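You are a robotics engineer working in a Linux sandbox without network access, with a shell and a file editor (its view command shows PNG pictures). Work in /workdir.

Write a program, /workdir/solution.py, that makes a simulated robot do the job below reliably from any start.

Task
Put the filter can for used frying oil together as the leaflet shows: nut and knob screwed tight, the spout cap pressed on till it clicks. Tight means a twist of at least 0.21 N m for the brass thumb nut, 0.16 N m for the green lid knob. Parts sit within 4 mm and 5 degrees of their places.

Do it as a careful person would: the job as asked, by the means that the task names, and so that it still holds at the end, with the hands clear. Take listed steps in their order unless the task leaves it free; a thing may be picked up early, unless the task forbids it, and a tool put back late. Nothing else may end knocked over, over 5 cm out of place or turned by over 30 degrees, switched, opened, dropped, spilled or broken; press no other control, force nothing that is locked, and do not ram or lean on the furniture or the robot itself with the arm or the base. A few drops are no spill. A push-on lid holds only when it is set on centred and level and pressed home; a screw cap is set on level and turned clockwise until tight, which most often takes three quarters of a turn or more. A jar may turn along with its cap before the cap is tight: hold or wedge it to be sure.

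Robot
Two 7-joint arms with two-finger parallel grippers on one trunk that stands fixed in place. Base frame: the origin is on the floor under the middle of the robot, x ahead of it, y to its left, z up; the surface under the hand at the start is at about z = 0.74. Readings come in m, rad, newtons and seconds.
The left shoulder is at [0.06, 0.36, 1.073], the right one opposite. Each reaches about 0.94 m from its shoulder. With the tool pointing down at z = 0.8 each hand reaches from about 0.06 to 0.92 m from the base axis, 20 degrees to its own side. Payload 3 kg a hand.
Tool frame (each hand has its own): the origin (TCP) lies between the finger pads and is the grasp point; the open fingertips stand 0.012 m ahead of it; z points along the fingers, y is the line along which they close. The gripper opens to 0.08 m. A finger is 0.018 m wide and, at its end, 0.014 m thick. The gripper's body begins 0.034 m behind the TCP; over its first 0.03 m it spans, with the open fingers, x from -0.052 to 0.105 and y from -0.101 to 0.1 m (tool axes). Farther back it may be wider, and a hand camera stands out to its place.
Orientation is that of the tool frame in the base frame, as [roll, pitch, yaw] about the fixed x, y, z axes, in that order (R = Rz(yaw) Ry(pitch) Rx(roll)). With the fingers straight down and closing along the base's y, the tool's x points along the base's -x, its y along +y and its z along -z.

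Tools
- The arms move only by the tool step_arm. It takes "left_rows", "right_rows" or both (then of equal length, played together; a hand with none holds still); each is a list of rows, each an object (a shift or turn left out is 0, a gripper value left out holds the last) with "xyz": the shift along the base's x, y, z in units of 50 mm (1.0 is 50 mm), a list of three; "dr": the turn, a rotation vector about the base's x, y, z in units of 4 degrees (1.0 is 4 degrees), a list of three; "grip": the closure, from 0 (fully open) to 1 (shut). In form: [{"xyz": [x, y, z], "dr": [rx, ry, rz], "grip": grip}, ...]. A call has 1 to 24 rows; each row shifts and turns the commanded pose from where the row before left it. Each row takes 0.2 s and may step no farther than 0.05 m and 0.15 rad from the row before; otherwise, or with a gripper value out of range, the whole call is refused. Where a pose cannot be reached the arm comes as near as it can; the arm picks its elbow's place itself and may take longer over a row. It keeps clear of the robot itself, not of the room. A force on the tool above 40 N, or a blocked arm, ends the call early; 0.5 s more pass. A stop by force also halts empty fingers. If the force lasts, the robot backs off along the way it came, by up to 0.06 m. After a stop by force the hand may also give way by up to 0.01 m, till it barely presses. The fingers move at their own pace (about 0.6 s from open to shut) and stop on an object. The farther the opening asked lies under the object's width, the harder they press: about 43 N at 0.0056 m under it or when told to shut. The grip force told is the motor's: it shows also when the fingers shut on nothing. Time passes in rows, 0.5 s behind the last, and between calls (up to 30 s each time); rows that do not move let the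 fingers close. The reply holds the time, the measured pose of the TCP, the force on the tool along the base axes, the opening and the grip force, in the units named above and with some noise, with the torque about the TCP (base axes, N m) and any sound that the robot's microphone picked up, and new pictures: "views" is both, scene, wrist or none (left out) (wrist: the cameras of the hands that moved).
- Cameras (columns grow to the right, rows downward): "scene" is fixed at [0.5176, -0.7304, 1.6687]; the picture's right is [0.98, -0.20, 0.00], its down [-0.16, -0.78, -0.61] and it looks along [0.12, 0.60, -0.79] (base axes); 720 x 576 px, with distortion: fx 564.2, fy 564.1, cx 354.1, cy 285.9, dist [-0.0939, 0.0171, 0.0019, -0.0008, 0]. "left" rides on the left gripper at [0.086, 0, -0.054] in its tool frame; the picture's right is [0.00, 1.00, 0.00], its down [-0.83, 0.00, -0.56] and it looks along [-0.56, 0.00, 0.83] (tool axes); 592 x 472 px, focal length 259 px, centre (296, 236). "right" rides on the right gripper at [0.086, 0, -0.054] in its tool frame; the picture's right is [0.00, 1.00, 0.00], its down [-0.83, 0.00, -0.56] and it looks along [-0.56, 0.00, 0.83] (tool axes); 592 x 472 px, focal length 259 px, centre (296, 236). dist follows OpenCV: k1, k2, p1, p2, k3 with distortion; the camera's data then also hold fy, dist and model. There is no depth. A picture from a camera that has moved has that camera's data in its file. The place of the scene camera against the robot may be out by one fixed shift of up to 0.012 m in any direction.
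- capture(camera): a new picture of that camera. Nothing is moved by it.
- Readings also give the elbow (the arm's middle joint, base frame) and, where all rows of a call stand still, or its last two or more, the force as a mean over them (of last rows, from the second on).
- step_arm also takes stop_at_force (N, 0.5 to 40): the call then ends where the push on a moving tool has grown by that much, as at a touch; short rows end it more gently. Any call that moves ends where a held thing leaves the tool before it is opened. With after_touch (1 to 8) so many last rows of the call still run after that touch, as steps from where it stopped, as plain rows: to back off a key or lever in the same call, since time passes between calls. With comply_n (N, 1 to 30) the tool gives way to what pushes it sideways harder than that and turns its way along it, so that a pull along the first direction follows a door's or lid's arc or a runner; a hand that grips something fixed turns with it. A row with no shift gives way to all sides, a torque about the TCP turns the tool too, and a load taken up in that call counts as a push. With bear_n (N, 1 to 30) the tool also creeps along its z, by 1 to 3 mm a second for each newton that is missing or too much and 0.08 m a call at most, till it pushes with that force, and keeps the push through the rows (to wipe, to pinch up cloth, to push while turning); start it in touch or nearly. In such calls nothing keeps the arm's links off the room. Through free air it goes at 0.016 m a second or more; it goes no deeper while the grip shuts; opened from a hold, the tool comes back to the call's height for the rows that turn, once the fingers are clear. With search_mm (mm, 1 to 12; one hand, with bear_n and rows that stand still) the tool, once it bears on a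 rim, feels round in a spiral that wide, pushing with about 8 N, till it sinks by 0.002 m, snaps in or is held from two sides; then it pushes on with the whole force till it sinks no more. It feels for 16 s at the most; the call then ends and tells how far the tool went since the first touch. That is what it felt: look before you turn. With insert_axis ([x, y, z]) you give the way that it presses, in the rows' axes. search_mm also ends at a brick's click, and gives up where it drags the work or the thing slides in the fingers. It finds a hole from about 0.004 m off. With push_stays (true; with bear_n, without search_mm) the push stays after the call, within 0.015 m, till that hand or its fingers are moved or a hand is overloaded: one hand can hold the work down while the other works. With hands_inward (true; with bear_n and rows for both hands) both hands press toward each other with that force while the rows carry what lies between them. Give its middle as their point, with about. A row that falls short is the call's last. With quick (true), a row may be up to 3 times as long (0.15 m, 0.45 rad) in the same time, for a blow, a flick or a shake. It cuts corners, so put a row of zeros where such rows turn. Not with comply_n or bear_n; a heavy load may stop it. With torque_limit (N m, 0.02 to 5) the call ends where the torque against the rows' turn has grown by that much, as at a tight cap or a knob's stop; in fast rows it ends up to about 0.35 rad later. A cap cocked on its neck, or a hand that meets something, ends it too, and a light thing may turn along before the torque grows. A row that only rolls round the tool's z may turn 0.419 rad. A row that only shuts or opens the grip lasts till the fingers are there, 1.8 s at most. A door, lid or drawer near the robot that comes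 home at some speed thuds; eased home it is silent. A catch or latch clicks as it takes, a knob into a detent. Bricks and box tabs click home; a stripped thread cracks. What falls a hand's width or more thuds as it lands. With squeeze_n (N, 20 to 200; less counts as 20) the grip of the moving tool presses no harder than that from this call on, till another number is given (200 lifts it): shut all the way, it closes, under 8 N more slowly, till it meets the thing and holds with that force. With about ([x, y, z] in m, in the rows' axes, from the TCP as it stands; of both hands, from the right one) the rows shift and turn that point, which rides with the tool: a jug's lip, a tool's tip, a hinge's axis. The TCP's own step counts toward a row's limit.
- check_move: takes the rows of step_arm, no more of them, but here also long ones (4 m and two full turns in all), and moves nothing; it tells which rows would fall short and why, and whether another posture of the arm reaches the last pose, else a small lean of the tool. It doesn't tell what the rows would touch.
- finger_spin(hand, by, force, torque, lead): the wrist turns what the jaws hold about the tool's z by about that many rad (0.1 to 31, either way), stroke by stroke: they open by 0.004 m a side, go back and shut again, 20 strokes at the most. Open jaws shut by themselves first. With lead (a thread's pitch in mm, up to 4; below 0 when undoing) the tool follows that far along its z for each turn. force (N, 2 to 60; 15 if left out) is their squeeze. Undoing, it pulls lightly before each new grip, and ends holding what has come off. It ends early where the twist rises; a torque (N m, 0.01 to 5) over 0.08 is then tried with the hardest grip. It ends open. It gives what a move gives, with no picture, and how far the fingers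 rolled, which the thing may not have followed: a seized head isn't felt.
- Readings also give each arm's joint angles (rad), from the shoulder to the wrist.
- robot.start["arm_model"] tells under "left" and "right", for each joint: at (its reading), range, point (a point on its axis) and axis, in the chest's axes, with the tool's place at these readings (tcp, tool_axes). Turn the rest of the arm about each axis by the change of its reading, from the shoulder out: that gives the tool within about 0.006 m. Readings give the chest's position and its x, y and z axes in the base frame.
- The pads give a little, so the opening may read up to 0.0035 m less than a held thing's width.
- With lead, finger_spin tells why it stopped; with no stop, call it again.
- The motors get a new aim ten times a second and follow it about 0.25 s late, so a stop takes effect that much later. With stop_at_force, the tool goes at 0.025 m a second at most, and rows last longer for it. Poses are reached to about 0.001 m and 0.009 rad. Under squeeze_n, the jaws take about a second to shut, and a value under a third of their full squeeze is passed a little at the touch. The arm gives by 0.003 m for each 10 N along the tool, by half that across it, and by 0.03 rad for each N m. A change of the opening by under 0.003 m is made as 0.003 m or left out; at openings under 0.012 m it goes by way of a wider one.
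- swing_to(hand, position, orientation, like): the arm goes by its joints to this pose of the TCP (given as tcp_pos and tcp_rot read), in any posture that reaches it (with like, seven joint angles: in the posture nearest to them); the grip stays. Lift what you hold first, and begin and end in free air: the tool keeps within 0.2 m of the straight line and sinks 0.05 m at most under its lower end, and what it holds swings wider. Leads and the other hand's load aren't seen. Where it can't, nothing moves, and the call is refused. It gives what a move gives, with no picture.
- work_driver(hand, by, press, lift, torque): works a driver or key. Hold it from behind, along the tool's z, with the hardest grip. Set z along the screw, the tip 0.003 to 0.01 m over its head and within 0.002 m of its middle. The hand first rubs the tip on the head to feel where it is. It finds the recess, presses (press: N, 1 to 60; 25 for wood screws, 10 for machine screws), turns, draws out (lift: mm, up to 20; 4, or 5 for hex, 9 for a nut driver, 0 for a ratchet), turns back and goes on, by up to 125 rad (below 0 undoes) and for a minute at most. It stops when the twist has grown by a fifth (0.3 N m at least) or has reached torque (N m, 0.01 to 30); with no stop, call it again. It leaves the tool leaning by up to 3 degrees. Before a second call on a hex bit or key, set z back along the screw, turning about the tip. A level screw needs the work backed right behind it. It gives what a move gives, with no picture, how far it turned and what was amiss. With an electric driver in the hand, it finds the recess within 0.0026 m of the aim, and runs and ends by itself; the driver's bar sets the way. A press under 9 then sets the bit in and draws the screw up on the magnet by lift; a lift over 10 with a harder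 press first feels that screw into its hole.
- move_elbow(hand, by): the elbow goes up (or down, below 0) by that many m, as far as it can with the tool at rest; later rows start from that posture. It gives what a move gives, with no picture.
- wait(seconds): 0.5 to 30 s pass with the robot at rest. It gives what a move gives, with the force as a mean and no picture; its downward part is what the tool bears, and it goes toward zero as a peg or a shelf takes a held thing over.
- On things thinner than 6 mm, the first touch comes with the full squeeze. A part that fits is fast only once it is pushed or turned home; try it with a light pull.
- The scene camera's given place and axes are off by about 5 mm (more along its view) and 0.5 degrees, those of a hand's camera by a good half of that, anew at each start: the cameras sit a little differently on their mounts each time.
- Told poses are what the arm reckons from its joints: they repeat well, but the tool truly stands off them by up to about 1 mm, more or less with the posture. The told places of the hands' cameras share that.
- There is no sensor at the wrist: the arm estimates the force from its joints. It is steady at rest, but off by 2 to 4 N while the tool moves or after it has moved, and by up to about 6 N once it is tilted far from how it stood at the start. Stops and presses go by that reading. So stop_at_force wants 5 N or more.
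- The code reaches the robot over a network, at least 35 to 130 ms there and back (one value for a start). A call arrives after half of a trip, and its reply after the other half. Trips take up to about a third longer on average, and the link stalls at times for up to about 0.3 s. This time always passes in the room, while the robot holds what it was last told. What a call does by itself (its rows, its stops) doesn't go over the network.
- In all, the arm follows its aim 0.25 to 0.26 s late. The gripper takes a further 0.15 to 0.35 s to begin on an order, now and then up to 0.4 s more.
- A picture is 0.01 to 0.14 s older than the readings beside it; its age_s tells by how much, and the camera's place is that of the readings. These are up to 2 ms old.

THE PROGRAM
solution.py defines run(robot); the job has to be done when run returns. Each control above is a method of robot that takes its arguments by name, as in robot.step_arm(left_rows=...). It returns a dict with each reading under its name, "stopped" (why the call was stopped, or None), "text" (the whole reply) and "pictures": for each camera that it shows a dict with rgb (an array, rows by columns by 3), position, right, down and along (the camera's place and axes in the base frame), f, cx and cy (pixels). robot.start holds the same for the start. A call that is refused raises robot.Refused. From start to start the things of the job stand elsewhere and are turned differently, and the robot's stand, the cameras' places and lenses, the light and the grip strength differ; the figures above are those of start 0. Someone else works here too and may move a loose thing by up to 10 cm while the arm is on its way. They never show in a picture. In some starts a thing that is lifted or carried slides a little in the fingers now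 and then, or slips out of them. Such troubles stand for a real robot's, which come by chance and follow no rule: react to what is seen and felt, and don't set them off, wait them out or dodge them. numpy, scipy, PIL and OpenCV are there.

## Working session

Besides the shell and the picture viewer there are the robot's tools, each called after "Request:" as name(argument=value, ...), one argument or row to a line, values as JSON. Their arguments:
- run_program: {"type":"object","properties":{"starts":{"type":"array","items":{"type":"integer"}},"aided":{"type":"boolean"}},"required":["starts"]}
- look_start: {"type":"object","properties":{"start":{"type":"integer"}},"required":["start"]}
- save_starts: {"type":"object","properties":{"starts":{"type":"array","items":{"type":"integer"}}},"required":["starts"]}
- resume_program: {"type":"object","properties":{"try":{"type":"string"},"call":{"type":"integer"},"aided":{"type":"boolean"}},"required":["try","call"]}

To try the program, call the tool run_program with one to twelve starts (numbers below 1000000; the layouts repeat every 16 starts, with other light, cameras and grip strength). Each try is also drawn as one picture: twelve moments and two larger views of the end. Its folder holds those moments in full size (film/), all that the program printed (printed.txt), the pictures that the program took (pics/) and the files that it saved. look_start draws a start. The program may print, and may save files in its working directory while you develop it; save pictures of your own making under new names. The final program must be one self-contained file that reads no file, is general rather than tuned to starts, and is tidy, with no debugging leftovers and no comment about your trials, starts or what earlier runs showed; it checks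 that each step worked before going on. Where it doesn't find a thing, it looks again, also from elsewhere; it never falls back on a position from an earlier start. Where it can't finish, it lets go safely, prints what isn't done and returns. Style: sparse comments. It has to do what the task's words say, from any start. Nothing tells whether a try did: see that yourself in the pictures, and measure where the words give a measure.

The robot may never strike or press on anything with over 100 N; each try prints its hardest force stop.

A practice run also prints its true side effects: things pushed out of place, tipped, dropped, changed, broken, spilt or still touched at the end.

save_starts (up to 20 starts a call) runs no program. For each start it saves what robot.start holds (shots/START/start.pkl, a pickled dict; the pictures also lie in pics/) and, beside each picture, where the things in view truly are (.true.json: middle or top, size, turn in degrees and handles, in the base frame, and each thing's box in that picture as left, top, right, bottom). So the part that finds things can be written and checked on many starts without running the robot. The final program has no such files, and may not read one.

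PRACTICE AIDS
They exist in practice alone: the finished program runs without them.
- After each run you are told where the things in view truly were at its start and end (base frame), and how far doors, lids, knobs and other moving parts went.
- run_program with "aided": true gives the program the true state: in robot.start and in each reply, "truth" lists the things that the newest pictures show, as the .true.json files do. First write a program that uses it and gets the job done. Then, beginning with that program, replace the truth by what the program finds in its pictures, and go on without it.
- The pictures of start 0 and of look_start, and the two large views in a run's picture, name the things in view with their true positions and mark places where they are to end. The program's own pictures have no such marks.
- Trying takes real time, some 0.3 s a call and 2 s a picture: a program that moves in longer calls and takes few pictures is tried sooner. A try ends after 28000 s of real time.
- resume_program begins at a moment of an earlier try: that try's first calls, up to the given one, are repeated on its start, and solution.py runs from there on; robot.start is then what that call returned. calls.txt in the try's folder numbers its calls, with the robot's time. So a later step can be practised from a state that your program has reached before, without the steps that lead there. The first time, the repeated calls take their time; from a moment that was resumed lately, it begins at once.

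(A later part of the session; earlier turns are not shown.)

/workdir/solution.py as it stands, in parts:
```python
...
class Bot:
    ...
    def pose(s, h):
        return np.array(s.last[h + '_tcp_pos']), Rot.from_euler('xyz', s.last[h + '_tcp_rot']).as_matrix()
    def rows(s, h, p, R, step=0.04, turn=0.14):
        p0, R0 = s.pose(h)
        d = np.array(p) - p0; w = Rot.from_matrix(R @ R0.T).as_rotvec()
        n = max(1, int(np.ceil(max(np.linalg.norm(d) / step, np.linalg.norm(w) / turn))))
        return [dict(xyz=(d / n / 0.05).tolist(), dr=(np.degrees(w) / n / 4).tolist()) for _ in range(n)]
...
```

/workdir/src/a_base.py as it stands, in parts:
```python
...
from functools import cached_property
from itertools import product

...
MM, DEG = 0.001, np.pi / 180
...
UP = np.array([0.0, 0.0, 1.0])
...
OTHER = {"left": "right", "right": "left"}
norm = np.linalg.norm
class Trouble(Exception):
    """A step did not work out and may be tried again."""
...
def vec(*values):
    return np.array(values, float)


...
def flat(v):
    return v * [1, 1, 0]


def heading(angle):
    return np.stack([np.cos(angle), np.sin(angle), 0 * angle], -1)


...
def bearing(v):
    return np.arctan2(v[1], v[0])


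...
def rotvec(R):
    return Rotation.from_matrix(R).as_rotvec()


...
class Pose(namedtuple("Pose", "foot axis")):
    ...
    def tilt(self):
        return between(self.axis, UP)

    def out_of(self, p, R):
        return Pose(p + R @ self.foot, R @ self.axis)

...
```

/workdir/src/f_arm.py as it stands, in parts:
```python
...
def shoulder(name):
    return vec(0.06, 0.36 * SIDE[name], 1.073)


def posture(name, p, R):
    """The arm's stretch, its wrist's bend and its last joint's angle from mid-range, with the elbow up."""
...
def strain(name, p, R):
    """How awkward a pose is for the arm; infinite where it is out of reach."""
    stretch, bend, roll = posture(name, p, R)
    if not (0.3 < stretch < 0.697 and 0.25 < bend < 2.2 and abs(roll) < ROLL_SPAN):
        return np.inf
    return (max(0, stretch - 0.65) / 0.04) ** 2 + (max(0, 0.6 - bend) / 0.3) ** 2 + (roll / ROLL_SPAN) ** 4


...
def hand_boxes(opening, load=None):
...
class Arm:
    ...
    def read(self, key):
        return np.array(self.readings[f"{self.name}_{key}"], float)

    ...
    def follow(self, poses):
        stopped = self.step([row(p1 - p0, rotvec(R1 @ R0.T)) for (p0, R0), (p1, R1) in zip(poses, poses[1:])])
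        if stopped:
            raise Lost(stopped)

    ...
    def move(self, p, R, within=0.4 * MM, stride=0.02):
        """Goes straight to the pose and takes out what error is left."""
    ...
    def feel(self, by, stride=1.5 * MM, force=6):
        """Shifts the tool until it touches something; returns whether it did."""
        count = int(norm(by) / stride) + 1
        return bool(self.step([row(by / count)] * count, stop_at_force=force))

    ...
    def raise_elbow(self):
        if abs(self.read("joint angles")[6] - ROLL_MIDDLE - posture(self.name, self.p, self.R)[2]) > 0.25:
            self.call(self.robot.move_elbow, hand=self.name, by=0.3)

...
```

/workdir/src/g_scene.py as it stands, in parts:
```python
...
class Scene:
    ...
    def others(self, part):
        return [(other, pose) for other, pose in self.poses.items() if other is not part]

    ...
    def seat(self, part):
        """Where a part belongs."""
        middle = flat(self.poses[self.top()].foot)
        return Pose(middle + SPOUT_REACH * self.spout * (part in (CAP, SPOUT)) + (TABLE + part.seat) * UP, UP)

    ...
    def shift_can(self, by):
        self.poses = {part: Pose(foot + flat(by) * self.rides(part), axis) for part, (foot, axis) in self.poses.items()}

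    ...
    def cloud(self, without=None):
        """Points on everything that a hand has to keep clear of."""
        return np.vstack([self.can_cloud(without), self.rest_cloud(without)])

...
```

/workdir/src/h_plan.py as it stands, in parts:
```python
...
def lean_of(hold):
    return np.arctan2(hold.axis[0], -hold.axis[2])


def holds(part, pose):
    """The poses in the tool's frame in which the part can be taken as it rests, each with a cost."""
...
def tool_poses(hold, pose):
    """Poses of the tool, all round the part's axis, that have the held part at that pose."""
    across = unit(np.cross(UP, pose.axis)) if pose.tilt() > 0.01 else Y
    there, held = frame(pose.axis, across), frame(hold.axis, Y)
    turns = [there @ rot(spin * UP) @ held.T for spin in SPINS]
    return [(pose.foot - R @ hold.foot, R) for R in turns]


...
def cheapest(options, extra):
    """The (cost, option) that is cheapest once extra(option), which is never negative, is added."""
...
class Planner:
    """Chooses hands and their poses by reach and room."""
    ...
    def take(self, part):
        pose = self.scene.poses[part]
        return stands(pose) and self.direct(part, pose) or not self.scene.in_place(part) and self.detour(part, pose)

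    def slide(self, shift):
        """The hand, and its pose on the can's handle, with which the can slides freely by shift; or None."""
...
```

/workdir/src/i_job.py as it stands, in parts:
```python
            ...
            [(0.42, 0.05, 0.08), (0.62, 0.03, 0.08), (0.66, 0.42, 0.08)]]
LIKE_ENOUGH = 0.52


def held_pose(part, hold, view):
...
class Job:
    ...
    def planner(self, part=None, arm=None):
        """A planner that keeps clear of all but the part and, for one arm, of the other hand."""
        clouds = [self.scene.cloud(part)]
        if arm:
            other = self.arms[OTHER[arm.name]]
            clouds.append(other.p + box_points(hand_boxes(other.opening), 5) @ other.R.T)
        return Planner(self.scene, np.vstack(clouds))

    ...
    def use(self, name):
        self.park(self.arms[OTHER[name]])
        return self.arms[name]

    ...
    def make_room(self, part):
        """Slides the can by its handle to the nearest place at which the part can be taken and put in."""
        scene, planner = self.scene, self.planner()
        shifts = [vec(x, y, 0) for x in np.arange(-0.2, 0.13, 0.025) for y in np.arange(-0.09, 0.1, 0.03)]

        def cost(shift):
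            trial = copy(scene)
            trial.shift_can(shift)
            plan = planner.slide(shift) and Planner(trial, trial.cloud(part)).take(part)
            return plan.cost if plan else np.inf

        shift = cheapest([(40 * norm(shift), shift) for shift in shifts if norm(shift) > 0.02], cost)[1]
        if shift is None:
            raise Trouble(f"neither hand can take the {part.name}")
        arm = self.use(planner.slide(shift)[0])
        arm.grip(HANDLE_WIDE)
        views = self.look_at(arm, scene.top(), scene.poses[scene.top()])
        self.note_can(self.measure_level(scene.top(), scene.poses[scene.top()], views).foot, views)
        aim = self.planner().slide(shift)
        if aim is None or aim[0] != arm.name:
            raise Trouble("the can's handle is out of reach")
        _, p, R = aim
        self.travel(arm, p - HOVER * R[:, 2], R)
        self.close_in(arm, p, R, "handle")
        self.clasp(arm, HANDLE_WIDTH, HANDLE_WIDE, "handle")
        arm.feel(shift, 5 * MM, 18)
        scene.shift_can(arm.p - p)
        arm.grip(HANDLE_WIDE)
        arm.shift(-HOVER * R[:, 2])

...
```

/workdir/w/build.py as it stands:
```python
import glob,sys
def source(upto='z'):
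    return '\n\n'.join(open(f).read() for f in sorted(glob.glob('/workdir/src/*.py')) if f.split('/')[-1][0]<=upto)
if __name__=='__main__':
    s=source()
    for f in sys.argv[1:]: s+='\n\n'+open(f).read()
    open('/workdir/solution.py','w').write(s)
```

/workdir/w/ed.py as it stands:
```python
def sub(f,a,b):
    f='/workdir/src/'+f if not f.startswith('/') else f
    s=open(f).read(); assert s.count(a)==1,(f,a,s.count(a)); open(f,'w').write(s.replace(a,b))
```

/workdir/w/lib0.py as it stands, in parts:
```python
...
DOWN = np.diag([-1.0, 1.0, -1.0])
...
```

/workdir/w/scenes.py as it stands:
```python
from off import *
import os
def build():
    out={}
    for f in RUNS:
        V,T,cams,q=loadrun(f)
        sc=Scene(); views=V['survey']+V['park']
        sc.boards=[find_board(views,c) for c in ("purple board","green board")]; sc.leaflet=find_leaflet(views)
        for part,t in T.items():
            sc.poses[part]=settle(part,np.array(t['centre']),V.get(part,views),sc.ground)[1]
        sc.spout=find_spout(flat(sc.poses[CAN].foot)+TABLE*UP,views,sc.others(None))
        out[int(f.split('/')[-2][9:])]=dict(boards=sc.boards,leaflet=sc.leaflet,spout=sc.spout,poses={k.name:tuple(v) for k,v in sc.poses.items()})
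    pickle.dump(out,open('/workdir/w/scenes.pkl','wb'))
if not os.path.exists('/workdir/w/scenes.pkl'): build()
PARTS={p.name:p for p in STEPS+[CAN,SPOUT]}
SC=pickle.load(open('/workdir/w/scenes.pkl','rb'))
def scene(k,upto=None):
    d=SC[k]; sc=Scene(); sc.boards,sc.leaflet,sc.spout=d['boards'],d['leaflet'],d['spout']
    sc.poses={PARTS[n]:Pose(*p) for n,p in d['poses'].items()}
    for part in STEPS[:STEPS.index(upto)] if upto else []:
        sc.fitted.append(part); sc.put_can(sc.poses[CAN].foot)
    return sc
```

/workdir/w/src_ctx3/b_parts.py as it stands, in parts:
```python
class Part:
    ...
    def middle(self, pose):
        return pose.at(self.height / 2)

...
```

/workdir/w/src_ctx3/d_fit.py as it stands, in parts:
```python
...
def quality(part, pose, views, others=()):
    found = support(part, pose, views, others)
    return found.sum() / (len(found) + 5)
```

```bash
    print(k,cheapest([(40 * norm(shift), shift) for shift in shifts if norm(shift) > 0.02], cost),time.process_time()-t0,flush=True)
E
cd w && time python t.py
```

```text
< truncated: earlier output is in /tmp/bash_jobs.1000/9439673022b4/stdout >
.77 -0.64] left 3.5 -20
    [-125.   60.    0.] right 40 [ 0.03 -0.77 -0.64] left 3.5 -20
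    [-150.    0.    0.] right 40 [ 0.03 -0.77 -0.64] left 3.6 -20
    [-150.  -30.    0.] right 40 [ 0.03 -0.77 -0.64] left 3.6 -25
    [-150.   30.    0.] right 40 [ 0.03 -0.77 -0.64] left 3.6 -20
    [-125.   90.    0.] right 40 [ 0.03 -0.77 -0.64] left 3.5 -20
1 (np.float64(6.166843215742793), array([-0.05,  0.06,  0.  ])) 58.195745859
    [25. 30.  0.] right 40 [ 0.05 -0.76 -0.64] left 13.8 75
    [50.  0.  0.] right 40 [ 0.05 -0.76 -0.64] left 13.8 75
    [50. 30.  0.] right 40 [ 0.05 -0.76 -0.64] left 11.7 68
    [-0. 60.  0.] right 40 [ 0.05 -0.76 -0.64] left 13.8 75
    [25. 60.  0.] right 40 [ 0.05 -0.76 -0.64] left 11.7 68
    [-25.  60.   0.] right 40 [ 0.05 -0.76 -0.64] left 13.8 75
    [75.  0.  0.] right 40 [ 0.05 -0.76 -0.64] right 9.7 -45
    [50. 60.  0.] right 40 [ 0.05 -0.76 -0.64] left 11.7 68
    [-50.  60.   0.] right 40 [ 0.05 -0.76 -0.64] left 13.8 75
    [ 75. -30.   0.] right 40 [ 0.05 -0.76 -0.64] left 11.7 68
    [75. 30.  0.] right 40 [ 0.05 -0.76 -0.64] right 9.7 -45
    [ 75. -60.   0.] right 40 [ 0.05 -0.76 -0.64] left 13.8 75
    [75. 60.  0.] right 40 [ 0.05 -0.76 -0.64] right 9.7 -45
    [-75.  60.   0.] right 40 [ 0.05 -0.76 -0.64] right 17.3 -75
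    [100.   0.   0.] right 30 [ 0.06 -0.86 -0.5 ] right 9.7 -45
    [100.  30.   0.] right 30 [ 0.06 -0.86 -0.5 ] right 9.7 -45
    [100.  60.   0.] right 30 [ 0.06 -0.86 -0.5 ] right 9.7 -45
    [-100.   60.    0.] right 40 [ 0.05 -0.76 -0.64] right 17.8 -75
    [-125.   60.    0.] right 40 [ 0.05 -0.76 -0.64] right 17.9 -75
    [-150.   60.    0.] right 40 [ 0.05 -0.76 -0.64] left 13.8 75
    [-175.   60.    0.] right 40 [ 0.05 -0.76 -0.64] left 14.0 75
    [-200.   60.    0.] right 40 [ 0.05 -0.76 -0.64] left 14.0 75
    [-200.   90.    0.] right 40 [ 0.05 -0.76 -0.64] left 12.2 68
2 (np.float64(12.726910675286778), array([0.07, 0.  , 0.  ])) 151.179305322
    [-25.   0.   0.] right 40 [-0.   -0.77 -0.64] right 4.6 35
    [-0. 30.  0.] right 40 [-0.   -0.77 -0.64] right 4.6 35
    [-25. -30.   0.] right 40 [-0.   -0.77 -0.64] right 4.6 35
    [-25.  30.   0.] right 40 [-0.   -0.77 -0.64] right 4.6 35
    [-50.   0.   0.] right 40 [-0.   -0.77 -0.64] right 4.6 35
    [-50. -30.   0.] right 40 [-0.   -0.77 -0.64] right 4.6 35
    [-50.  30.   0.] right 40 [-0.   -0.77 -0.64] right 4.6 35
    [-0. 60.  0.] right 40 [-0.   -0.77 -0.64] right 4.6 35
    [25. 60.  0.] right 40 [-0.   -0.77 -0.64] right 4.6 35
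    [-25.  60.   0.] right 40 [-0.   -0.77 -0.64] right 2.8 25
    [-75.   0.   0.] right 40 [-0.   -0.77 -0.64] right 4.6 35
    [50. 60.  0.] right 40 [-0.   -0.77 -0.64] right 4.6 35
    [-50. -60.   0.] right 40 [-0.   -0.77 -0.64] right 4.6 35
    [-50.  60.   0.] right 40 [-0.   -0.77 -0.64] right 2.8 25
    [75. 30.  0.] right 40 [-0.   -0.77 -0.64] right 4.6 35
    [-75. -30.   0.] right 40 [-0.   -0.77 -0.64] right 4.6 35
    [-75.  30.   0.] right 40 [-0.   -0.77 -0.64] right 2.8 25
    [75. 60.  0.] right 40 [-0.   -0.77 -0.64] right 4.6 35
    [-75. -60.   0.] right 40 [-0.   -0.77 -0.64] right 4.6 35
    [-75.  60.   0.] right 40 [-0.   -0.77 -0.64] right 2.8 25
    [-100.    0.    0.] right 40 [-0.   -0.77 -0.64] right 2.8 25
    [100.  30.   0.] right 40 [-0.   -0.77 -0.64] right 4.6 35
    [-100.  -30.    0.] right 40 [-0.   -0.77 -0.64] right 2.8 25
    [-100.   30.    0.] right 40 [-0.   -0.77 -0.64] right 2.8 25
    [100.  60.   0.] right 40 [-0.   -0.77 -0.64] right 4.6 35
    [-100.  -60.    0.] right 40 [-0.   -0.77 -0.64] right 2.8 25
    [-100.   60.    0.] right 40 [-0.   -0.77 -0.64] right 2.8 25
    [-125.    0.    0.] right 40 [-0.   -0.77 -0.64] right 2.8 25
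    [125.  30.   0.] right 40 [-0.   -0.77 -0.64] right 4.6 35
    [-125.  -30.    0.] right 40 [-0.   -0.77 -0.64] right 2.8 25
    [-125.   30.    0.] right 40 [-0.   -0.77 -0.64] right 2.9 25
5 (np.float64(5.432416557235494), array([-0.03,  0.06,  0.  ])) 70.14517796599995
Still running in the background as job /tmp/bash_jobs.1000/9439673022b4 (pid 3750).
```

```bash
cd /workdir && kill -- -$(cat /tmp/bash_jobs.1000/9439673022b4/pid); grep -v '^ ' /tmp/bash_jobs.1000/9439673022b4/stdout; python - <<'E'
import sys; sys.path.insert(0,'/workdir/w')
from ed import sub
sub('a_base.py','import product','import islice, product')
s=open('/workdir/src/i_job.py').read()
a=s.index('        shifts = [vec(x, y, 0)'); b=s.index('        arm = self.use(planner.slide(shift)[0])')
s=s[:a]+'''
        def helpful():
            for shift in sorted(SLIDES, key=norm):
                trial = copy(scene)
                trial.shift_can(shift)
                plan = planner.slide(shift) and Planner(trial, trial.cloud(part)).take(part)
                if plan:
                    yield plan.cost + 20 * norm(shift), shift

        shift = cheapest(islice(helpful(), 6), lambda _: 0)[1]
        if shift is None:
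            raise Trouble(f"neither hand can take the {part.name}")
'''+s[b:]
s=s.replace('LIKE_ENOUGH = 0.52\n','''LIKE_ENOUGH = 0.52
SLIDES = [vec(x, y, 0) * MM for x in range(-210, 130, 35) for y in range(-90, 100, 30) if x or y]
''')
open('/workdir/src/i_job.py','w').write(s)
E
cat > w/debug.py <<'E'
import pickle, traceback, time as _time
np.set_printoptions(precision=1, suppress=True, linewidth=220, legacy='1.25')
_N = {'cream oil can': CAN, 'filter bowl': BOWL, 'filter cartridge': CARTRIDGE, 'mesh sieve': SIEVE, 'oil can lid': LID,
      'brass thumb nut': NUT, 'green lid knob': KNOB, 'spout cap': CAP}
_T, _LOG, _S = {}, [], {'t': 0, 'tag': '', 'calls': 0}
def _p(*a):
    with open('dbg.txt', 'a') as f: print(f"[{_S['t']:.0f} c{_S['calls']} v{len(_LOG)}]", *a, file=f)
def _mm(v): return np.round(np.asarray(v) * 1000, 1)
def _err(part, pose):
    t = _T.get(part)
    if not t: return f'at {_mm(part.middle(pose))} tilt {pose.tilt()/DEG:.1f}'
    return f"err {_mm(part.middle(pose) - t['centre'])} tilt {pose.tilt()/DEG:.1f}/{t['tilt']}"
def _wrap(cls, name, after=None, before=None):
    if not hasattr(cls, name): return
    old = getattr(cls, name)
    def new(self, *a, **k):
        if before: before(self, *a, **k)
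        r = old(self, *a, **k)
        if after: after(self, r, *a, **k)
        return r
    setattr(cls, name, new)
class _Robot:
    def __init__(s, r): s.r, s.start, s.Refused = r, r.start, r.Refused
    def __getattr__(s, n):
        def f(**k):
            r = getattr(s.r, n)(**k); _S['calls'] += 1; _S['t'] = r.get('t', _S['t'])
            st = r.get('stopped')
            if st and 'changed by as much' not in st: _p('STOP', st[:150])
            for l in r['text'].splitlines():
                if l.startswith('heard') or not l.startswith(('t:', 'left', 'right', 'chest', 'stop', 'truth', 'picture')): _p('  >>', l[:160])
            return r
        return f
def _look(arm, view, *a):
    now = {_N[t['name']]: t for t in arm.readings.get('truth') or [] if t['name'] in _N}
    for part, t in now.items():
        if part in _T and norm(np.array(t['centre']) - _T[part]['centre']) > .012 and not (arm.load and arm.load.part is part):
            if _S.get('held') is not part and (part is CAN or part not in _S['job'].scene.fitted): _p('  MOVED', part.name, _T[part]['centre'], '->', t['centre'], 'tilt', t['tilt'], 'yaw', _T[part]['yaw'], t['yaw'])
    if arm.load: _S['held'] = arm.load.part
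    _T.update(now)
    _LOG.append(dict(hand=arm.name, p=arm.p, R=arm.R, opening=arm.opening, tag=_S['tag'], truth={k.name: v for k, v in now.items()},
                     load=arm.load and (arm.load.part.name, tuple(arm.load.hold), tuple(arm.load.seen)), t=_S['t'], f=arm.camera.f, centre=arm.camera.centre,
                     poses={k.name: tuple(v) for k, v in _S['job'].scene.poses.items()}, fitted=[q.name for q in _S['job'].scene.fitted], spout=_S['job'].scene.spout))
_wrap(Arm, 'look', _look)
def _tag(name):
    def f(self, *a, **k):
        _S['tag'] = name + ' ' + ' '.join(x.name for x in a if isinstance(x, (Part, Arm))); _p(_S['tag'].upper())
    return f
for _n in ('survey', 'pick', 'put_down', 'put_in', 'check_fitted', 'steady_can', 'make_room', 'centre_lid', 'reach_screw'): _wrap(Job, _n, before=_tag(_n))
_wrap(Job, '__init__', lambda j, r, *a: _S.update(job=j))
_wrap(Camera, 'calibrate', lambda c, r, v: _p('  calib', round(r, 2), _mm(c.shift[:3]), c.shift[3:] / DEG))
_wrap(Job, 'identify', lambda j, r, *a: _p('  ', ' | '.join(f'{q.name} {_err(q, ps)}' for q, ps in j.scene.poses.items() if q not in j.scene.fitted or q is j.scene.top())))
_wrap(Job, 'plan', lambda j, r, part: r and _p('  plan', r.name, f'lean {lean_of(r.hold)/DEG:.0f} cost {r.cost:.1f}'))
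_wrap(Job, 'measure_loose', lambda j, r, part, views, *a: _p('  loose', _err(part, r), 'q', [round(quality(part, r, [v], j.scene.others(part)), 2) for v in views]))
_wrap(Job, 'measure_level', lambda j, r, part, g, views: _p('  level', part.name, _mm(r.foot), _err(part, r), 'q', [round(quality(part, r, [v], j.scene.others(part)), 2) for v in views]))
_wrap(Job, 'note_can', lambda j, r, *a: _p('  spout', round(bearing(j.scene.spout) / DEG), CAN in _T and _T[CAN]['yaw'] + 180))
_wrap(Job, 'clasp', lambda j, r, arm, *a: a[-1] == 'handle' and _p('  clasp', _mm(arm.opening)))
def _load(j, r, arm, view):
    if not arm.load: return
    part, hold, seen = arm.load; t = _T.get(part)
    v = copy(view); v.load = None
    true = t and _mm((np.array(t['centre']) - arm.p) @ arm.R)
    _p('  load', 'hold', _mm(part.middle(hold)), f'{lean_of(hold)/DEG:.1f}', 'seen', _mm(part.middle(seen)), f'{lean_of(seen)/DEG:.1f}', 'true', true,
       f"tilt {hold.out_of(arm.p, arm.R).tilt()/DEG:.1f}/{t and t['tilt']}", 'q', round(quality(part, seen.out_of(*v.tool), [v]), 2), 'op', _mm(arm.opening), 'F', arm.read('grip_force'))
_wrap(Job, 'check_load', _load)
_wrap(Job, 'lower', lambda j, r, arm, seat, *a: _p('  lowered to', _mm(arm.load.hold.out_of(arm.p, arm.R).foot - seat.foot), 'F', arm.read('contact_force')))
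def _step(arm, r, rows, **k):
    if 'bear_n' in k: _S['tz'] = arm.read('ft_torque')[2]; _S['sp'] = 'L' if len(rows) > 9 else 's'
    elif 'tz' in _S: _S.setdefault('tw', []).append('%s%.2f' % (_S['sp'], _S.pop('tz') - arm.read('ft_torque')[2]))
    if rows[0].get('grip') == 1: _S['op'] = arm.opening
    if arm.load: _S['op'] = arm.opening
_wrap(Arm, 'step', _step)
_wrap(Job, 'screw', lambda j, r, *a: _p('  strokes', *_S.pop('tw', [])))
_wrap(Job, 'press_home', lambda j, r, arm: _p('  pressed', _mm(arm.p), arm.read('contact_force'), j.arms[OTHER[arm.name]].read('contact_force')))
def _rel(q):
    if q not in _T or CAN not in _T: return q.name
    s = heading(np.radians(_T[CAN]['yaw'] + 180.))
    return f"{q.name} {_mm(np.array(_T[q]['centre']) - _T[CAN]['centre'] - (.0013 + SPOUT_REACH * (q is CAP)) * s - (q.seat + q.height / 2 - .055) * UP)} {_T[q]['tilt']}"
_wrap(Job, 'check_fitted', lambda j, r, arm, part: _p('  FITTED', _rel(part)))
_oi = Trouble.__init__
def _ti(self, *a):
    _oi(self, *a); _p('!!', type(self).__name__, *a, [f.name for f in traceback.extract_stack()[-6:-1] if f.name != 'new'], 'op', _mm(_S.get('op', 0)), *_S.pop('tw', []))
Trouble.__init__ = _ti
_run = run
def run(robot):
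    t0 = _time.process_time()
    try:
        _run(_Robot(robot))
    except Exception:
        print('CRASH'); _p(traceback.format_exc())
    job = _S['job']
    _p('END', ' | '.join(_rel(q) for q in STEPS), 'cpu', round(_time.process_time() - t0))
    pickle.dump(dict(log=_LOG, cams={n: (a.camera.shift, a.camera.grey) for n, a in job.arms.items()}, boards=job.scene.boards, leaflet=job.scene.leaflet), open('dbg.pkl', 'wb'))
E
python w/build.py w/debug.py && python -c "
import ast;ast.parse(open('solution.py').read())"; python -m pyflakes solution.py 2>&1 | head; python -c "import numpy;print(numpy.__version__)"
```

```text
0 (inf, None) 64.277901008
1 (np.float64(6.166843215742793), array([-0.05,  0.06,  0.  ])) 58.195745859
2 (np.float64(12.726910675286778), array([0.07, 0.  , 0.  ])) 151.179305322
5 (np.float64(5.432416557235494), array([-0.03,  0.06,  0.  ])) 70.14517796599995
python3.13: No module named pyflakes
2.3.5
```

```bash
cd /workdir/w && cat > t.py <<'E'
from scenes import *
sc=scene(0,CAP); print(sc.leaflet, sc.poses[CAP], sc.poses[CAN], sc.boards)
sc.shift_can(vec(-.14,0,0)); pl=Planner(sc,sc.cloud(CAP)); pose=sc.poses[CAP]
boxes=hand_boxes(GRIPS[CAP].wide)
for c,h in holds(CAP,pose):
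    out=[]
    for p,R in tool_poses(h,pose):
        st=posture('right',p,R)
        if st[0]<.71: out.append(f"{bearing(-R[:,0])/DEG:.0f}: s{st[0]:.3f} b{st[1]:.2f} r{st[2]:.1f} g{sc.gap(pl.cloud,boxes,p,R)*1000:.0f}")
    if out: print(round(lean_of(h)/DEG),' | '.join(out))
sc=scene(0,CAP); pl=Planner(sc,sc.cloud())
for x in (-.035,-.07,-.14): print(x,pl.slide(vec(x,0,0)))
E
python t.py; python - <<'E'
import json,glob
for s in range(16):
    for f in glob.glob(f'/workdir/shots/{s}/**/*.true.json',recursive=True)[:3]:
        d=json.load(open(f))
        for t in (d if isinstance(d,list) else d.get('things',d.get('truth',[]))):
            if 'leaf' in t['name']: print(s,t)
E
```

```text
(array([ 0.94, -0.36,  0.74]), array([1.  , 0.02, 0.  ])) Pose(foot=array([ 0.88, -0.12,  0.74]), axis=array([-0., -0.,  1.])) Pose(foot=array([ 0.74, -0.07,  0.74]), axis=array([0., 0., 1.])) [array([[ 0.89, -0.44],
       [ 0.59, -0.43],
       [ 0.59, -0.23],
       [ 0.89, -0.24]]), array([[0.61, 0.08],
       [0.61, 0.24],
       [0.9 , 0.24],
       [0.9 , 0.08]])]
-35 -0: s0.698 b0.32 r1.4 g-6 | 15: s0.695 b0.22 r0.8 g-6 | 30: s0.697 b0.29 r0.2 g-6 | 45: s0.705 b0.47 r-0.2 g-6 | -15: s0.706 b0.51 r1.8 g-6
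-30 -0: s0.704 b0.44 r1.3 g4 | 15: s0.701 b0.37 r0.8 g4 | 30: s0.703 b0.42 r0.3 g4
-25 15: s0.709 b0.53 r0.8 g4
25 -165: s0.709 b0.53 r-2.3 g4
30 180: s0.704 b0.44 r-1.8 g4 | -165: s0.701 b0.37 r-2.3 g4 | -150: s0.703 b0.42 r-2.8 g4
35 165: s0.706 b0.51 r-1.3 g4 | 180: s0.698 b0.32 r-1.7 g4 | -165: s0.695 b0.22 r-2.3 g4 | -150: s0.697 b0.29 r-2.9 g4 | -135: s0.705 b0.47 r2.9 g4
-0.035 ('right', array([ 0.76, -0.17,  0.83]), array([[ 0.16, -0.98, -0.13],
       [-0.75, -0.21,  0.63],
       [-0.64,  0.  , -0.77]]))
-0.07 ('right', array([ 0.76, -0.17,  0.83]), array([[ 0.16, -0.98, -0.13],
       [-0.75, -0.21,  0.63],
       [-0.64,  0.  , -0.77]]))
-0.14 ('right', array([ 0.76, -0.17,  0.83]), array([[ 0.16, -0.98, -0.13],
       [-0.75, -0.21,  0.63],
       [-0.64,  0.  , -0.77]]))
4 {'name': 'filter can leaflet', 'centre': [0.924, -0.316, 0.873], 'size': [0.42, 0.193, 0.265], 'yaw': -92.0, 'tilt': 0, 'foot_top_z': [0.74, 1.005], 'box': [447, 142, 730, 413]}
4 {'name': 'filter can leaflet', 'centre': [0.924, -0.316, 0.873], 'size': [0.42, 0.193, 0.265], 'yaw': -92.0, 'tilt': 0, 'foot_top_z': [0.74, 1.005], 'box': [143, 239, 431, 431]}
4 {'name': 'filter can leaflet', 'centre': [0.924, -0.316, 0.873], 'size': [0.42, 0.193, 0.265], 'yaw': -92.0, 'tilt': 0, 'foot_top_z': [0.74, 1.005], 'box': [0, 299, 164, 465]}
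11 {'name': 'filter can leaflet', 'centre': [0.93, -0.348, 0.873], 'size': [0.42, 0.193, 0.265], 'yaw': -90.0, 'tilt': 0, 'foot_top_z': [0.74, 1.005], 'box': [452, 159, 730, 437]}
11 {'name': 'filter can leaflet', 'centre': [0.93, -0.348, 0.873], 'size': [0.42, 0.193, 0.265], 'yaw': -90.0, 'tilt': 0, 'foot_top_z': [0.74, 1.005], 'box': [133, 284, 443, 472]}
11 {'name': 'filter can leaflet', 'centre': [0.93, -0.348, 0.873], 'size': [0.42, 0.193, 0.265], 'yaw': -90.0, 'tilt': 0, 'foot_top_z': [0.74, 1.005], 'box': [0, 245, 170, 444]}
12 {'name': 'filter can leaflet', 'centre': [0.934, -0.137, 0.873], 'size': [0.42, 0.193, 0.265], 'yaw': -90.0, 'tilt': 0, 'foot_top_z': [0.74, 1.005], 'box': [434, 115, 726, 470]}
12 {'name': 'filter can leaflet', 'centre': [0.934, -0.137, 0.873], 'size': [0.42, 0.193, 0.265], 'yaw': -90.0, 'tilt': 0, 'foot_top_z': [0.74, 1.005], 'box': [146, 253, 432, 444]}
12 {'name': 'filter can leaflet', 'centre': [0.934, -0.137, 0.873], 'size': [0.42, 0.193, 0.265], 'yaw': -90.0, 'tilt': 0, 'foot_top_z': [0.74, 1.005], 'box': [0, 325, 222, 433]}
15 {'name': 'filter can leaflet', 'centre': [0.929, -0.15, 0.873], 'size': [0.42, 0.193, 0.265], 'yaw': -89.0, 'tilt': 0, 'foot_top_z': [0.74, 1.005], 'box': [480, 145, 728, 452]}
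15 {'name': 'filter can leaflet', 'centre': [0.929, -0.15, 0.873], 'size': [0.42, 0.193, 0.265], 'yaw': -89.0, 'tilt': 0, 'foot_top_z': [0.74, 1.005], 'box': [139, 254, 467, 465]}
15 {'name': 'filter can leaflet', 'centre': [0.929, -0.15, 0.873], 'size': [0.42, 0.193, 0.265], 'yaw': -89.0, 'tilt': 0, 'foot_top_z': [0.74, 1.005], 'box': [0, 275, 153, 444]}
```

```bash
cd /workdir && cat > w/x.py <<'E'
def run(robot):
    out=open('dbg.txt','w')
    def P(*a): print(*a,file=out,flush=True)
    job=Job(robot); arm=job.arms['right']
    for lean,yaw in ((25,0),(15,0),(0,0),(25,200)):
        way_=heading(np.array(-20*DEG))
        R=rot(lean*DEG*np.cross(way_,UP))@rot((yaw-20)*DEG*UP)@DOWN
        for want in (.66,.69,.70,.705,.71,.714,.717):
            d=min(np.arange(.6,1,.0005),key=lambda d:abs(posture('right',flat(shoulder('right'))+d*way_+.86*UP,R)[0]-want))
            p=flat(shoulder('right'))+d*way_+.86*UP
            try:
                arm.follow(way('right',(arm.p,arm.R),(p,R),.02))
                arm.raise_elbow()
                e0=(arm.p-p)*1000
                arm.move(p,R)
            except Trouble as t: P(t)
            F0=arm.read('contact_force')
            touched=arm.feel(-.03*UP,3*MM); e1=(arm.p-p)*1000
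            P(lean,yaw,want,np.round(d,3),np.round(posture('right',p,R),2),np.round(e0,1),np.round(e1,1),'rot',round(norm(rotvec(R@arm.R.T))/DEG,1),arm.read('joint angles'),touched,F0,arm.read('contact_force'))
        arm.move(flat(shoulder('right'))+.6*way_+.9*UP,R,.01)
E
python w/build.py w/x.py
```

```text
(no output)
```

Request:
run_program(
  starts=[3],
  aided=true,
)

```text
start 3: the program ran to its end; ended at 229 s after 154 calls; force stops 0; side effects: none; picture: runs/021_start3/film.png
truly, at the start (base frame, m): cream oil can middle [0.7, -0.028, 0.795], turned -90.0 degrees; filter bowl middle [0.843, 0.247, 0.788], turned -105.0 degrees; filter cartridge middle [0.536, -0.258, 0.759], turned 85.0 degrees; mesh sieve middle [0.782, -0.267, 0.761], turned 94.0 degrees; oil can lid middle [0.653, 0.256, 0.766], turned 33.0 degrees; brass thumb nut middle [0.588, -0.335, 0.757], turned 94.0 degrees; green lid knob middle [0.644, -0.199, 0.763], turned -156.0 degrees; spout cap middle [0.507, -0.143, 0.749], turned -165.0 degrees; green drying board middle [0.711, 0.198, 0.744], turned -91.0 degrees; purple drying board middle [0.704, -0.272, 0.744], turned -86.0 degrees
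truly, at the end (base frame, m): cream oil can middle [0.7, -0.028, 0.795], turned -90.0 degrees; filter bowl middle [0.843, 0.247, 0.788], turned -105.0 degrees; filter cartridge middle [0.536, -0.258, 0.759], turned 85.0 degrees; mesh sieve middle [0.782, -0.267, 0.761], turned 94.0 degrees; oil can lid middle [0.653, 0.256, 0.766], turned 33.0 degrees; brass thumb nut middle [0.588, -0.335, 0.757], turned 94.0 degrees; spout cap middle [0.507, -0.143, 0.749], turned -165.0 degrees; green drying board middle [0.711, 0.198, 0.744], turned -91.0 degrees; purple drying board middle [0.704, -0.272, 0.744], turned -86.0 degrees; checked tea towel middle [0.495, -0.888, 0.742], its own corners [[0.628, -0.729, 0.741], [0.336, -0.728, 0.741], [0.415, -0.803, 0.742], [0.68, -0.913, 0.741]], 65% lying open; filter can leaflet middle [0.98, -0.298, 0.873], turned -90.0 degrees
```

```bash
cd /workdir && cat runs/021_start3/dbg.txt
```

```text
25 0 0.66 0.824 [0.66 0.46 0.79] [-0.9 -1.3  0.1] [ -0.4  -0.  -29. ] rot 0.2 [-0.311  1.018 -0.051  1.265  0.089  0.422 -0.054] False [-0.1 -1.4 -0.7] [ 1.3 -0.3  1.6]
25 0 0.69 0.854 [0.69 0.57 0.79] [-0.1 -0.1 -0.6] [  0.3   0.2 -29.8] rot 0.3 [-0.312  1.155 -0.058  1.005  0.08   0.546 -0.04 ] False [ 0.5 -0.3  0.6] [ 0.  -0.2  1.4]
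25 0 0.7 0.864 [0.7  0.62 0.79] [-0.1 -0.7 -0.5] [ -0.1  -0.4 -28.7] rot 0.2 [-0.318  1.213 -0.059  0.894  0.079  0.599 -0.035] False [-0.3 -0.1 -0.4] [-0.2 -0.5  1.1]
25 0 0.705 0.869 [0.71 0.65 0.79] [ 0.4  0.2 -0.1] [  0.3   0.3 -30. ] rot 0.5 [-0.318  1.262 -0.061  0.803  0.079  0.646 -0.023] False [-0.3 -0.5  0.3] [-0.7  0.7  1.4]
25 0 0.71 0.874 [0.71 0.69 0.79] [-0.4 -0.  -0.8] [  0.   -0.1 -29.7] rot 0.2 [-0.323  1.3   -0.059  0.735  0.075  0.668 -0.028] False [-1.4 -1.8 -0.1] [-0.8 -0.6  1.5]
25 0 0.714 0.878 [0.71 0.72 0.79] [ 0.5  0.4 -0.8] [ -0.2  -0.3 -30. ] rot 0.2 [-0.328  1.368 -0.058  0.607  0.073  0.733 -0.023] False [ 0.2 -0.1  1.2] [-0.5 -0.7  1.8]
25 0 0.717 0.881 [0.72 0.76 0.79] [-0.  -0.1 -0.7] [ -0.7   0.3 -28.5] rot 0.1 [-0.333  1.435 -0.054  0.483  0.065  0.789 -0.016] False [ 0.5 -0.6 -1.1] [0.  0.8 1.1]
15 0 0.66 0.797 [0.66 0.67 0.78] [-0.  -0.8 -0.1] [  0.1  -0.3 -29.9] rot 0.4 [-0.279  0.976 -0.096  1.269  0.136  0.641 -0.075] False [-0.9  0.   1.3] [1.3 1.  0.6]
15 0 0.69 0.827 [0.69 0.78 0.78] [0.  0.3 1.1] [ -0.2  -0.3 -29.4] rot 0.4 [-0.286  1.11  -0.106  1.019  0.124  0.757 -0.044] False [-1.  -0.1  1.1] [-0.3 -0.9  1.1]
15 0 0.7 0.837 [0.7  0.83 0.79] [ 0.1  0.  -0.3] [  0.   -0.4 -29.7] rot 0.2 [-0.295  1.171 -0.101  0.906  0.119  0.806 -0.047] False [-1.6  0.5 -0.9] [-0.8  0.   2.1]
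15 0 0.705 0.842 [0.7  0.86 0.79] [-0.6  0.2 -0.8] [ -0.1   0.3 -29.7] rot 0.2 [-0.298  1.204 -0.101  0.845  0.117  0.834 -0.044] False [ 0.  -0.9 -0.2] [-1.7  0.   1.1]
15 0 0.71 0.847 [0.71 0.9  0.79] [ 0.2 -0.  -0.1] [ -0.4   0.8 -29.1] rot 0.4 [-0.3    1.241 -0.103  0.775  0.112  0.866 -0.031] False [-0.3 -0.1  1.5] [-0.5 -1.1  1.8]
15 0 0.714 0.851 [0.71 0.93 0.79] [ 0.3 -0.6 -0.4] [ -0.3   0.3 -29.5] rot 0.3 [-0.307  1.292 -0.101  0.681  0.108  0.908 -0.028] False [-0.9 -0.8  0.1] [-0.2  0.2  1.6]
15 0 0.717 0.854 [0.72 0.97 0.79] [ 0.3 -0.9  0.3] [  0.1  -0.4 -29.3] rot 0.2 [-0.323  1.415 -0.098  0.45   0.101  1.014 -0.016] False [-0.6 -0.8  0.7] [-0.4  0.   0.5]
0 0 0.66 0.748 [0.66 0.98 0.79] [ 0.3 -0.3  1.5] [  0.   -0.1 -29.3] rot 0.4 [-0.265  0.927 -0.12   1.281  0.127  0.942 -0.065] False [-0.6 -0.6 -0.6] [-1.3  1.4  1.6]
0 0 0.69 0.778 [0.69 1.09 0.79] [-0.7  0.3  0. ] [  0.9  -0.6 -29.7] rot 0.2 [-0.279  1.068 -0.12   1.019  0.119  1.061 -0.047] False [-1.7  2.1  0.1] [-0.9  0.6  0.7]
0 0 0.7 0.788 [0.7  1.14 0.79] [-0.7  0.  -0.6] [ -0.5   0.  -29.3] rot 0.1 [-0.286  1.119 -0.119  0.923  0.117  1.107 -0.042] False [0.1 0.7 0.2] [-0.8  0.2  1.8]
0 0 0.705 0.793 [0.71 1.17 0.79] [-0.7 -0.5 -0.2] [ -0.4  -0.8 -29.6] rot 0.1 [-0.293  1.157 -0.115  0.855  0.115  1.138 -0.04 ] False [-0.8  0.9 -1.4] [-1.5  0.1  0.4]
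0 0 0.71 0.798 [0.71 1.2  0.79] [-0.1  0.9  0.1] [ -0.7  -0.1 -30.2] rot 0.1 [-0.298  1.197 -0.113  0.78   0.113  1.169 -0.035] False [-0.9  0.4  0. ] [ 0.6 -0.1  1.1]
0 0 0.714 0.802 [0.71 1.24 0.79] [ 0.9  0.2 -0.2] [ -0.3   0.6 -29.7] rot 0.1 [-0.304  1.243 -0.11   0.695  0.11   1.21  -0.03 ] False [0.3 1.  0.8] [-0.3 -0.1  1.5]
0 0 0.717 0.805 [0.72 1.28 0.79] [ 0.1 -0.2 -0.8] [ -0.3  -0.1 -30.8] rot 0.2 [-0.314  1.312 -0.106  0.567  0.106  1.267 -0.024] False [-0.7  1.  -0.3] [ 0.1 -0.2  0.3]
25 200 0.66 0.824 [ 0.66  0.46 -2.71] [-0.7  2.2 -0.4] [  0.4   0.5 -29.6] rot 0.4 [-0.546  1.047  0.267  1.241 -0.433  0.464 -3.25 ] False [-1.  -0.5 -0.8] [-0.7  0.   0.2]
25 200 0.69 0.854 [ 0.69  0.57 -2.71] [ 0.5 -0.1  0.1] [  0.4  -0.5 -29.4] rot 0.4 [-0.522  1.183  0.293  0.986 -0.41   0.583 -3.316] False [-0.8  1.1 -0.5] [-0.3  1.6  1.4]
25 200 0.7 0.864 [ 0.7   0.62 -2.71] [-0.2  0.4  0. ] [  0.    0.3 -29.1] rot 0.3 [-0.503  1.241  0.295  0.876 -0.405  0.63  -3.328] False [-0.1  0.6 -2.5] [-0.9  0.4  0.5]
25 200 0.705 0.869 [ 0.71  0.65 -2.71] [ 0.  -0.4 -0.6] [  0.   -0.3 -29.3] rot 0.2 [-0.494  1.283  0.304  0.798 -0.396  0.668 -3.348] False [ 0.1  0.1 -0.4] [-0.3  0.  -0.8]
25 200 0.71 0.874 [ 0.71  0.69 -2.71] [-0.4  0.5 -0.5] [  0.3  -0.1 -29.7] rot 0.3 [-0.48   1.333  0.309  0.702 -0.386  0.709 -3.367] False [-1.2  0.6 -2.5] [-0.6 -0.4 -0.5]
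25 200 0.714 0.878 [ 0.71  0.72 -2.71] [-0.3 -0.3  0.3] [ -0.1   0.1 -29.2] rot 0.2 [-0.461  1.386  0.311  0.6   -0.375  0.752 -3.388] False [ 0.5  1.9 -1.6] [-1.  -1.3 -0.1]
25 200 0.717 0.881 [ 0.72  0.76 -2.71] [-0.2  0.3 -0.1] [ -1.4  -0.7 -30.8] rot 0.2 [-0.375  1.407  0.075  0.539 -0.086  0.759 -3.471] False [-0.6 -1.1 -2.5] [ 0.2  1.  -0.3]
```

```bash
cd /workdir && python - <<'E'
import sys; sys.path.insert(0,'/workdir/w')
from ed import sub
sub('f_arm.py','0.3 < stretch < 0.697','0.3 < stretch < 0.712')
E
cat > w/t.py <<'E'
from scenes import *
for k in (0,1,2,5,13):
    t0=time.process_time()
    sc=scene(k,CAP); part=CAP
    plan=Planner(sc,sc.cloud(part)).take(part)
    print(k,plan and (plan.name,plan.cost,lean_of(plan.hold)/DEG),time.process_time()-t0,flush=True)
    if plan: continue
    pl=Planner(sc,sc.cloud())
    def helpful():
        for shift in sorted(SLIDES, key=norm):
            trial = copy(sc)
            trial.shift_can(shift)
            plan = pl.slide(shift) and Planner(trial, trial.cloud(part)).take(part)
            if plan:
                yield plan.cost + 20 * norm(shift), shift
    print('  ',cheapest(islice(helpful(), 6), lambda _: 0),time.process_time()-t0,flush=True)
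E
cd w; python t.py; cd ..; python w/build.py w/debug.py
```

```text
0 None 1.064623111
   (np.float64(6.877536627811606), array([-0.04,  0.03,  0.  ])) 22.118932804
1 None 1.7458984489999985
   (np.float64(5.229830401974093), array([-0.07,  0.06,  0.  ])) 32.948970149
2 None 1.871855115999999
   (np.float64(11.139022681942983), array([0.07, 0.  , 0.  ])) 42.768597708
5 ('right', np.float64(4.98133464914784), np.float64(35.0)) 1.437331491000009
13 ('right', np.float64(26.025613550025646), np.float64(-112.5)) 4.251086612999998
```

Request:
run_program(
  starts=[3,0,2],
  aided=true,
)

```text
start 3: the program ran to its end; ended at 1475 s after 736 calls; force stops 0; side effects: op cap is still touched; picture: runs/022_start3/film.png
truly, at the start (base frame, m): cream oil can middle [0.7, -0.028, 0.795], turned -90.0 degrees; filter bowl middle [0.843, 0.247, 0.788], turned -105.0 degrees; filter cartridge middle [0.536, -0.258, 0.759], turned 85.0 degrees; mesh sieve middle [0.782, -0.267, 0.761], turned 94.0 degrees; oil can lid middle [0.653, 0.256, 0.766], turned 33.0 degrees; brass thumb nut middle [0.588, -0.335, 0.757], turned 94.0 degrees; green lid knob middle [0.644, -0.199, 0.763], turned -156.0 degrees; spout cap middle [0.507, -0.143, 0.749], turned -165.0 degrees; green drying board middle [0.711, 0.198, 0.744], turned -91.0 degrees; purple drying board middle [0.704, -0.272, 0.744], turned -86.0 degrees
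truly, at the end (base frame, m): cream oil can middle [0.486, -0.028, 0.876], turned -118.0 degrees; filter bowl middle [0.485, -0.17, 0.787], turned 151.0 degrees; mesh sieve middle [0.487, -0.168, 0.758], turned -13.0 degrees; oil can lid middle [0.382, -0.276, 0.777], turned -174.0 degrees; green lid knob middle [0.371, -0.286, 0.76], turned -41.0 degrees; spout cap middle [0.5, -0.001, 0.99], turned -167.0 degrees; green drying board middle [0.711, 0.198, 0.744], turned -91.0 degrees; purple drying board middle [0.704, -0.272, 0.744], turned -86.0 degrees
cap: the lid is not where it was
cap: the cap does not sit right
cap: something is in the left hand's way
cap: the cap is not to be seen
cap: the cap is not to be seen
cap: the cap is not to be seen
left hand: something is in the left hand's way
Not done: cap

start 0: the program ran to its end; ended at 260 s after 155 calls; force stops 0; side effects: none; picture: runs/022_start0/film.png
truly, at the start (base frame, m): cream oil can middle [0.743, -0.071, 0.795], turned -77.0 degrees; filter bowl middle [0.904, 0.17, 0.788], turned -109.0 degrees; filter cartridge middle [0.54, -0.184, 0.754], turned -167.0 degrees; mesh sieve middle [0.819, -0.338, 0.761], turned 89.0 degrees; oil can lid middle [0.594, 0.2, 0.764], turned 18.0 degrees; brass thumb nut middle [0.621, -0.39, 0.757], turned 89.0 degrees; green lid knob middle [0.489, -0.324, 0.755], turned 9.0 degrees; spout cap middle [0.883, -0.121, 0.749], turned 72.0 degrees; purple drying board middle [0.741, -0.337, 0.744], turned -91.0 degrees; green drying board middle [0.76, 0.162, 0.744], turned -90.0 degrees
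truly, at the end (base frame, m): cream oil can middle [0.742, -0.071, 0.795], turned -78.0 degrees; filter bowl middle [0.496, 0.198, 0.805], turned 153.0 degrees; filter cartridge middle [0.54, -0.184, 0.754], turned -167.0 degrees; mesh sieve middle [0.819, -0.338, 0.761], turned 89.0 degrees; oil can lid middle [0.594, 0.2, 0.764], turned 18.0 degrees; brass thumb nut middle [0.621, -0.39, 0.757], turned 89.0 degrees; green lid knob middle [0.489, -0.324, 0.755], turned 9.0 degrees; spout cap middle [0.883, -0.121, 0.749], turned 72.0 degrees; green drying board middle [0.76, 0.162, 0.744], turned -90.0 degrees
bowl: the bowl stops short of its place
bowl: the bowl stops short of its place
bowl: the bowl stops short of its place
bowl: the bowl stops short of its place
bowl: the bowl stops short of its place
bowl: the bowl stops short of its place
left hand: the bowl slipped out of the fingers
Not done: bowl, cartridge, nut, sieve, lid, knob, cap

start 2: the program ran to its end; ended at 1087 s after 538 calls; force stops 0; side effects: none; picture: runs/022_start2/film.png
truly, at the start (base frame, m): cream oil can middle [0.669, -0.076, 0.795], turned -85.0 degrees; filter bowl middle [0.759, 0.202, 0.788], turned -112.0 degrees; filter cartridge middle [0.439, -0.206, 0.754], turned 158.0 degrees; mesh sieve middle [0.716, -0.453, 0.76], turned -121.0 degrees; oil can lid middle [0.531, 0.16, 0.766], turned -167.0 degrees; brass thumb nut middle [0.527, -0.391, 0.757], turned 89.0 degrees; green lid knob middle [0.5, -0.461, 0.755], turned -8.0 degrees; spout cap middle [0.565, -0.226, 0.751], turned -9.0 degrees; green drying board middle [0.674, 0.154, 0.744], turned -89.0 degrees; purple drying board middle [0.649, -0.339, 0.744], turned -91.0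 degrees
truly, at the end (base frame, m): cream oil can middle [0.67, -0.076, 0.795], turned -87.0 degrees; filter bowl middle [0.671, -0.075, 0.86], turned 118.0 degrees; mesh sieve middle [0.672, -0.077, 0.889], turned -138.0 degrees; oil can lid middle [0.671, -0.077, 0.914], turned -95.0 degrees; green lid knob middle [0.671, -0.077, 0.937], turned -39.0 degrees; spout cap middle [0.565, -0.226, 0.751], turned -9.0 degrees
nut: stopped in row 23 (left hand): the arm was blocked; the commanded pose is now the measured one
cap: neither hand can take the cap
cap: neither hand can take the cap
cap: neither hand can take the cap
cap: neither hand can take the cap
cap: neither hand can take the cap
cap: neither hand can take the cap
Not done: cap
```

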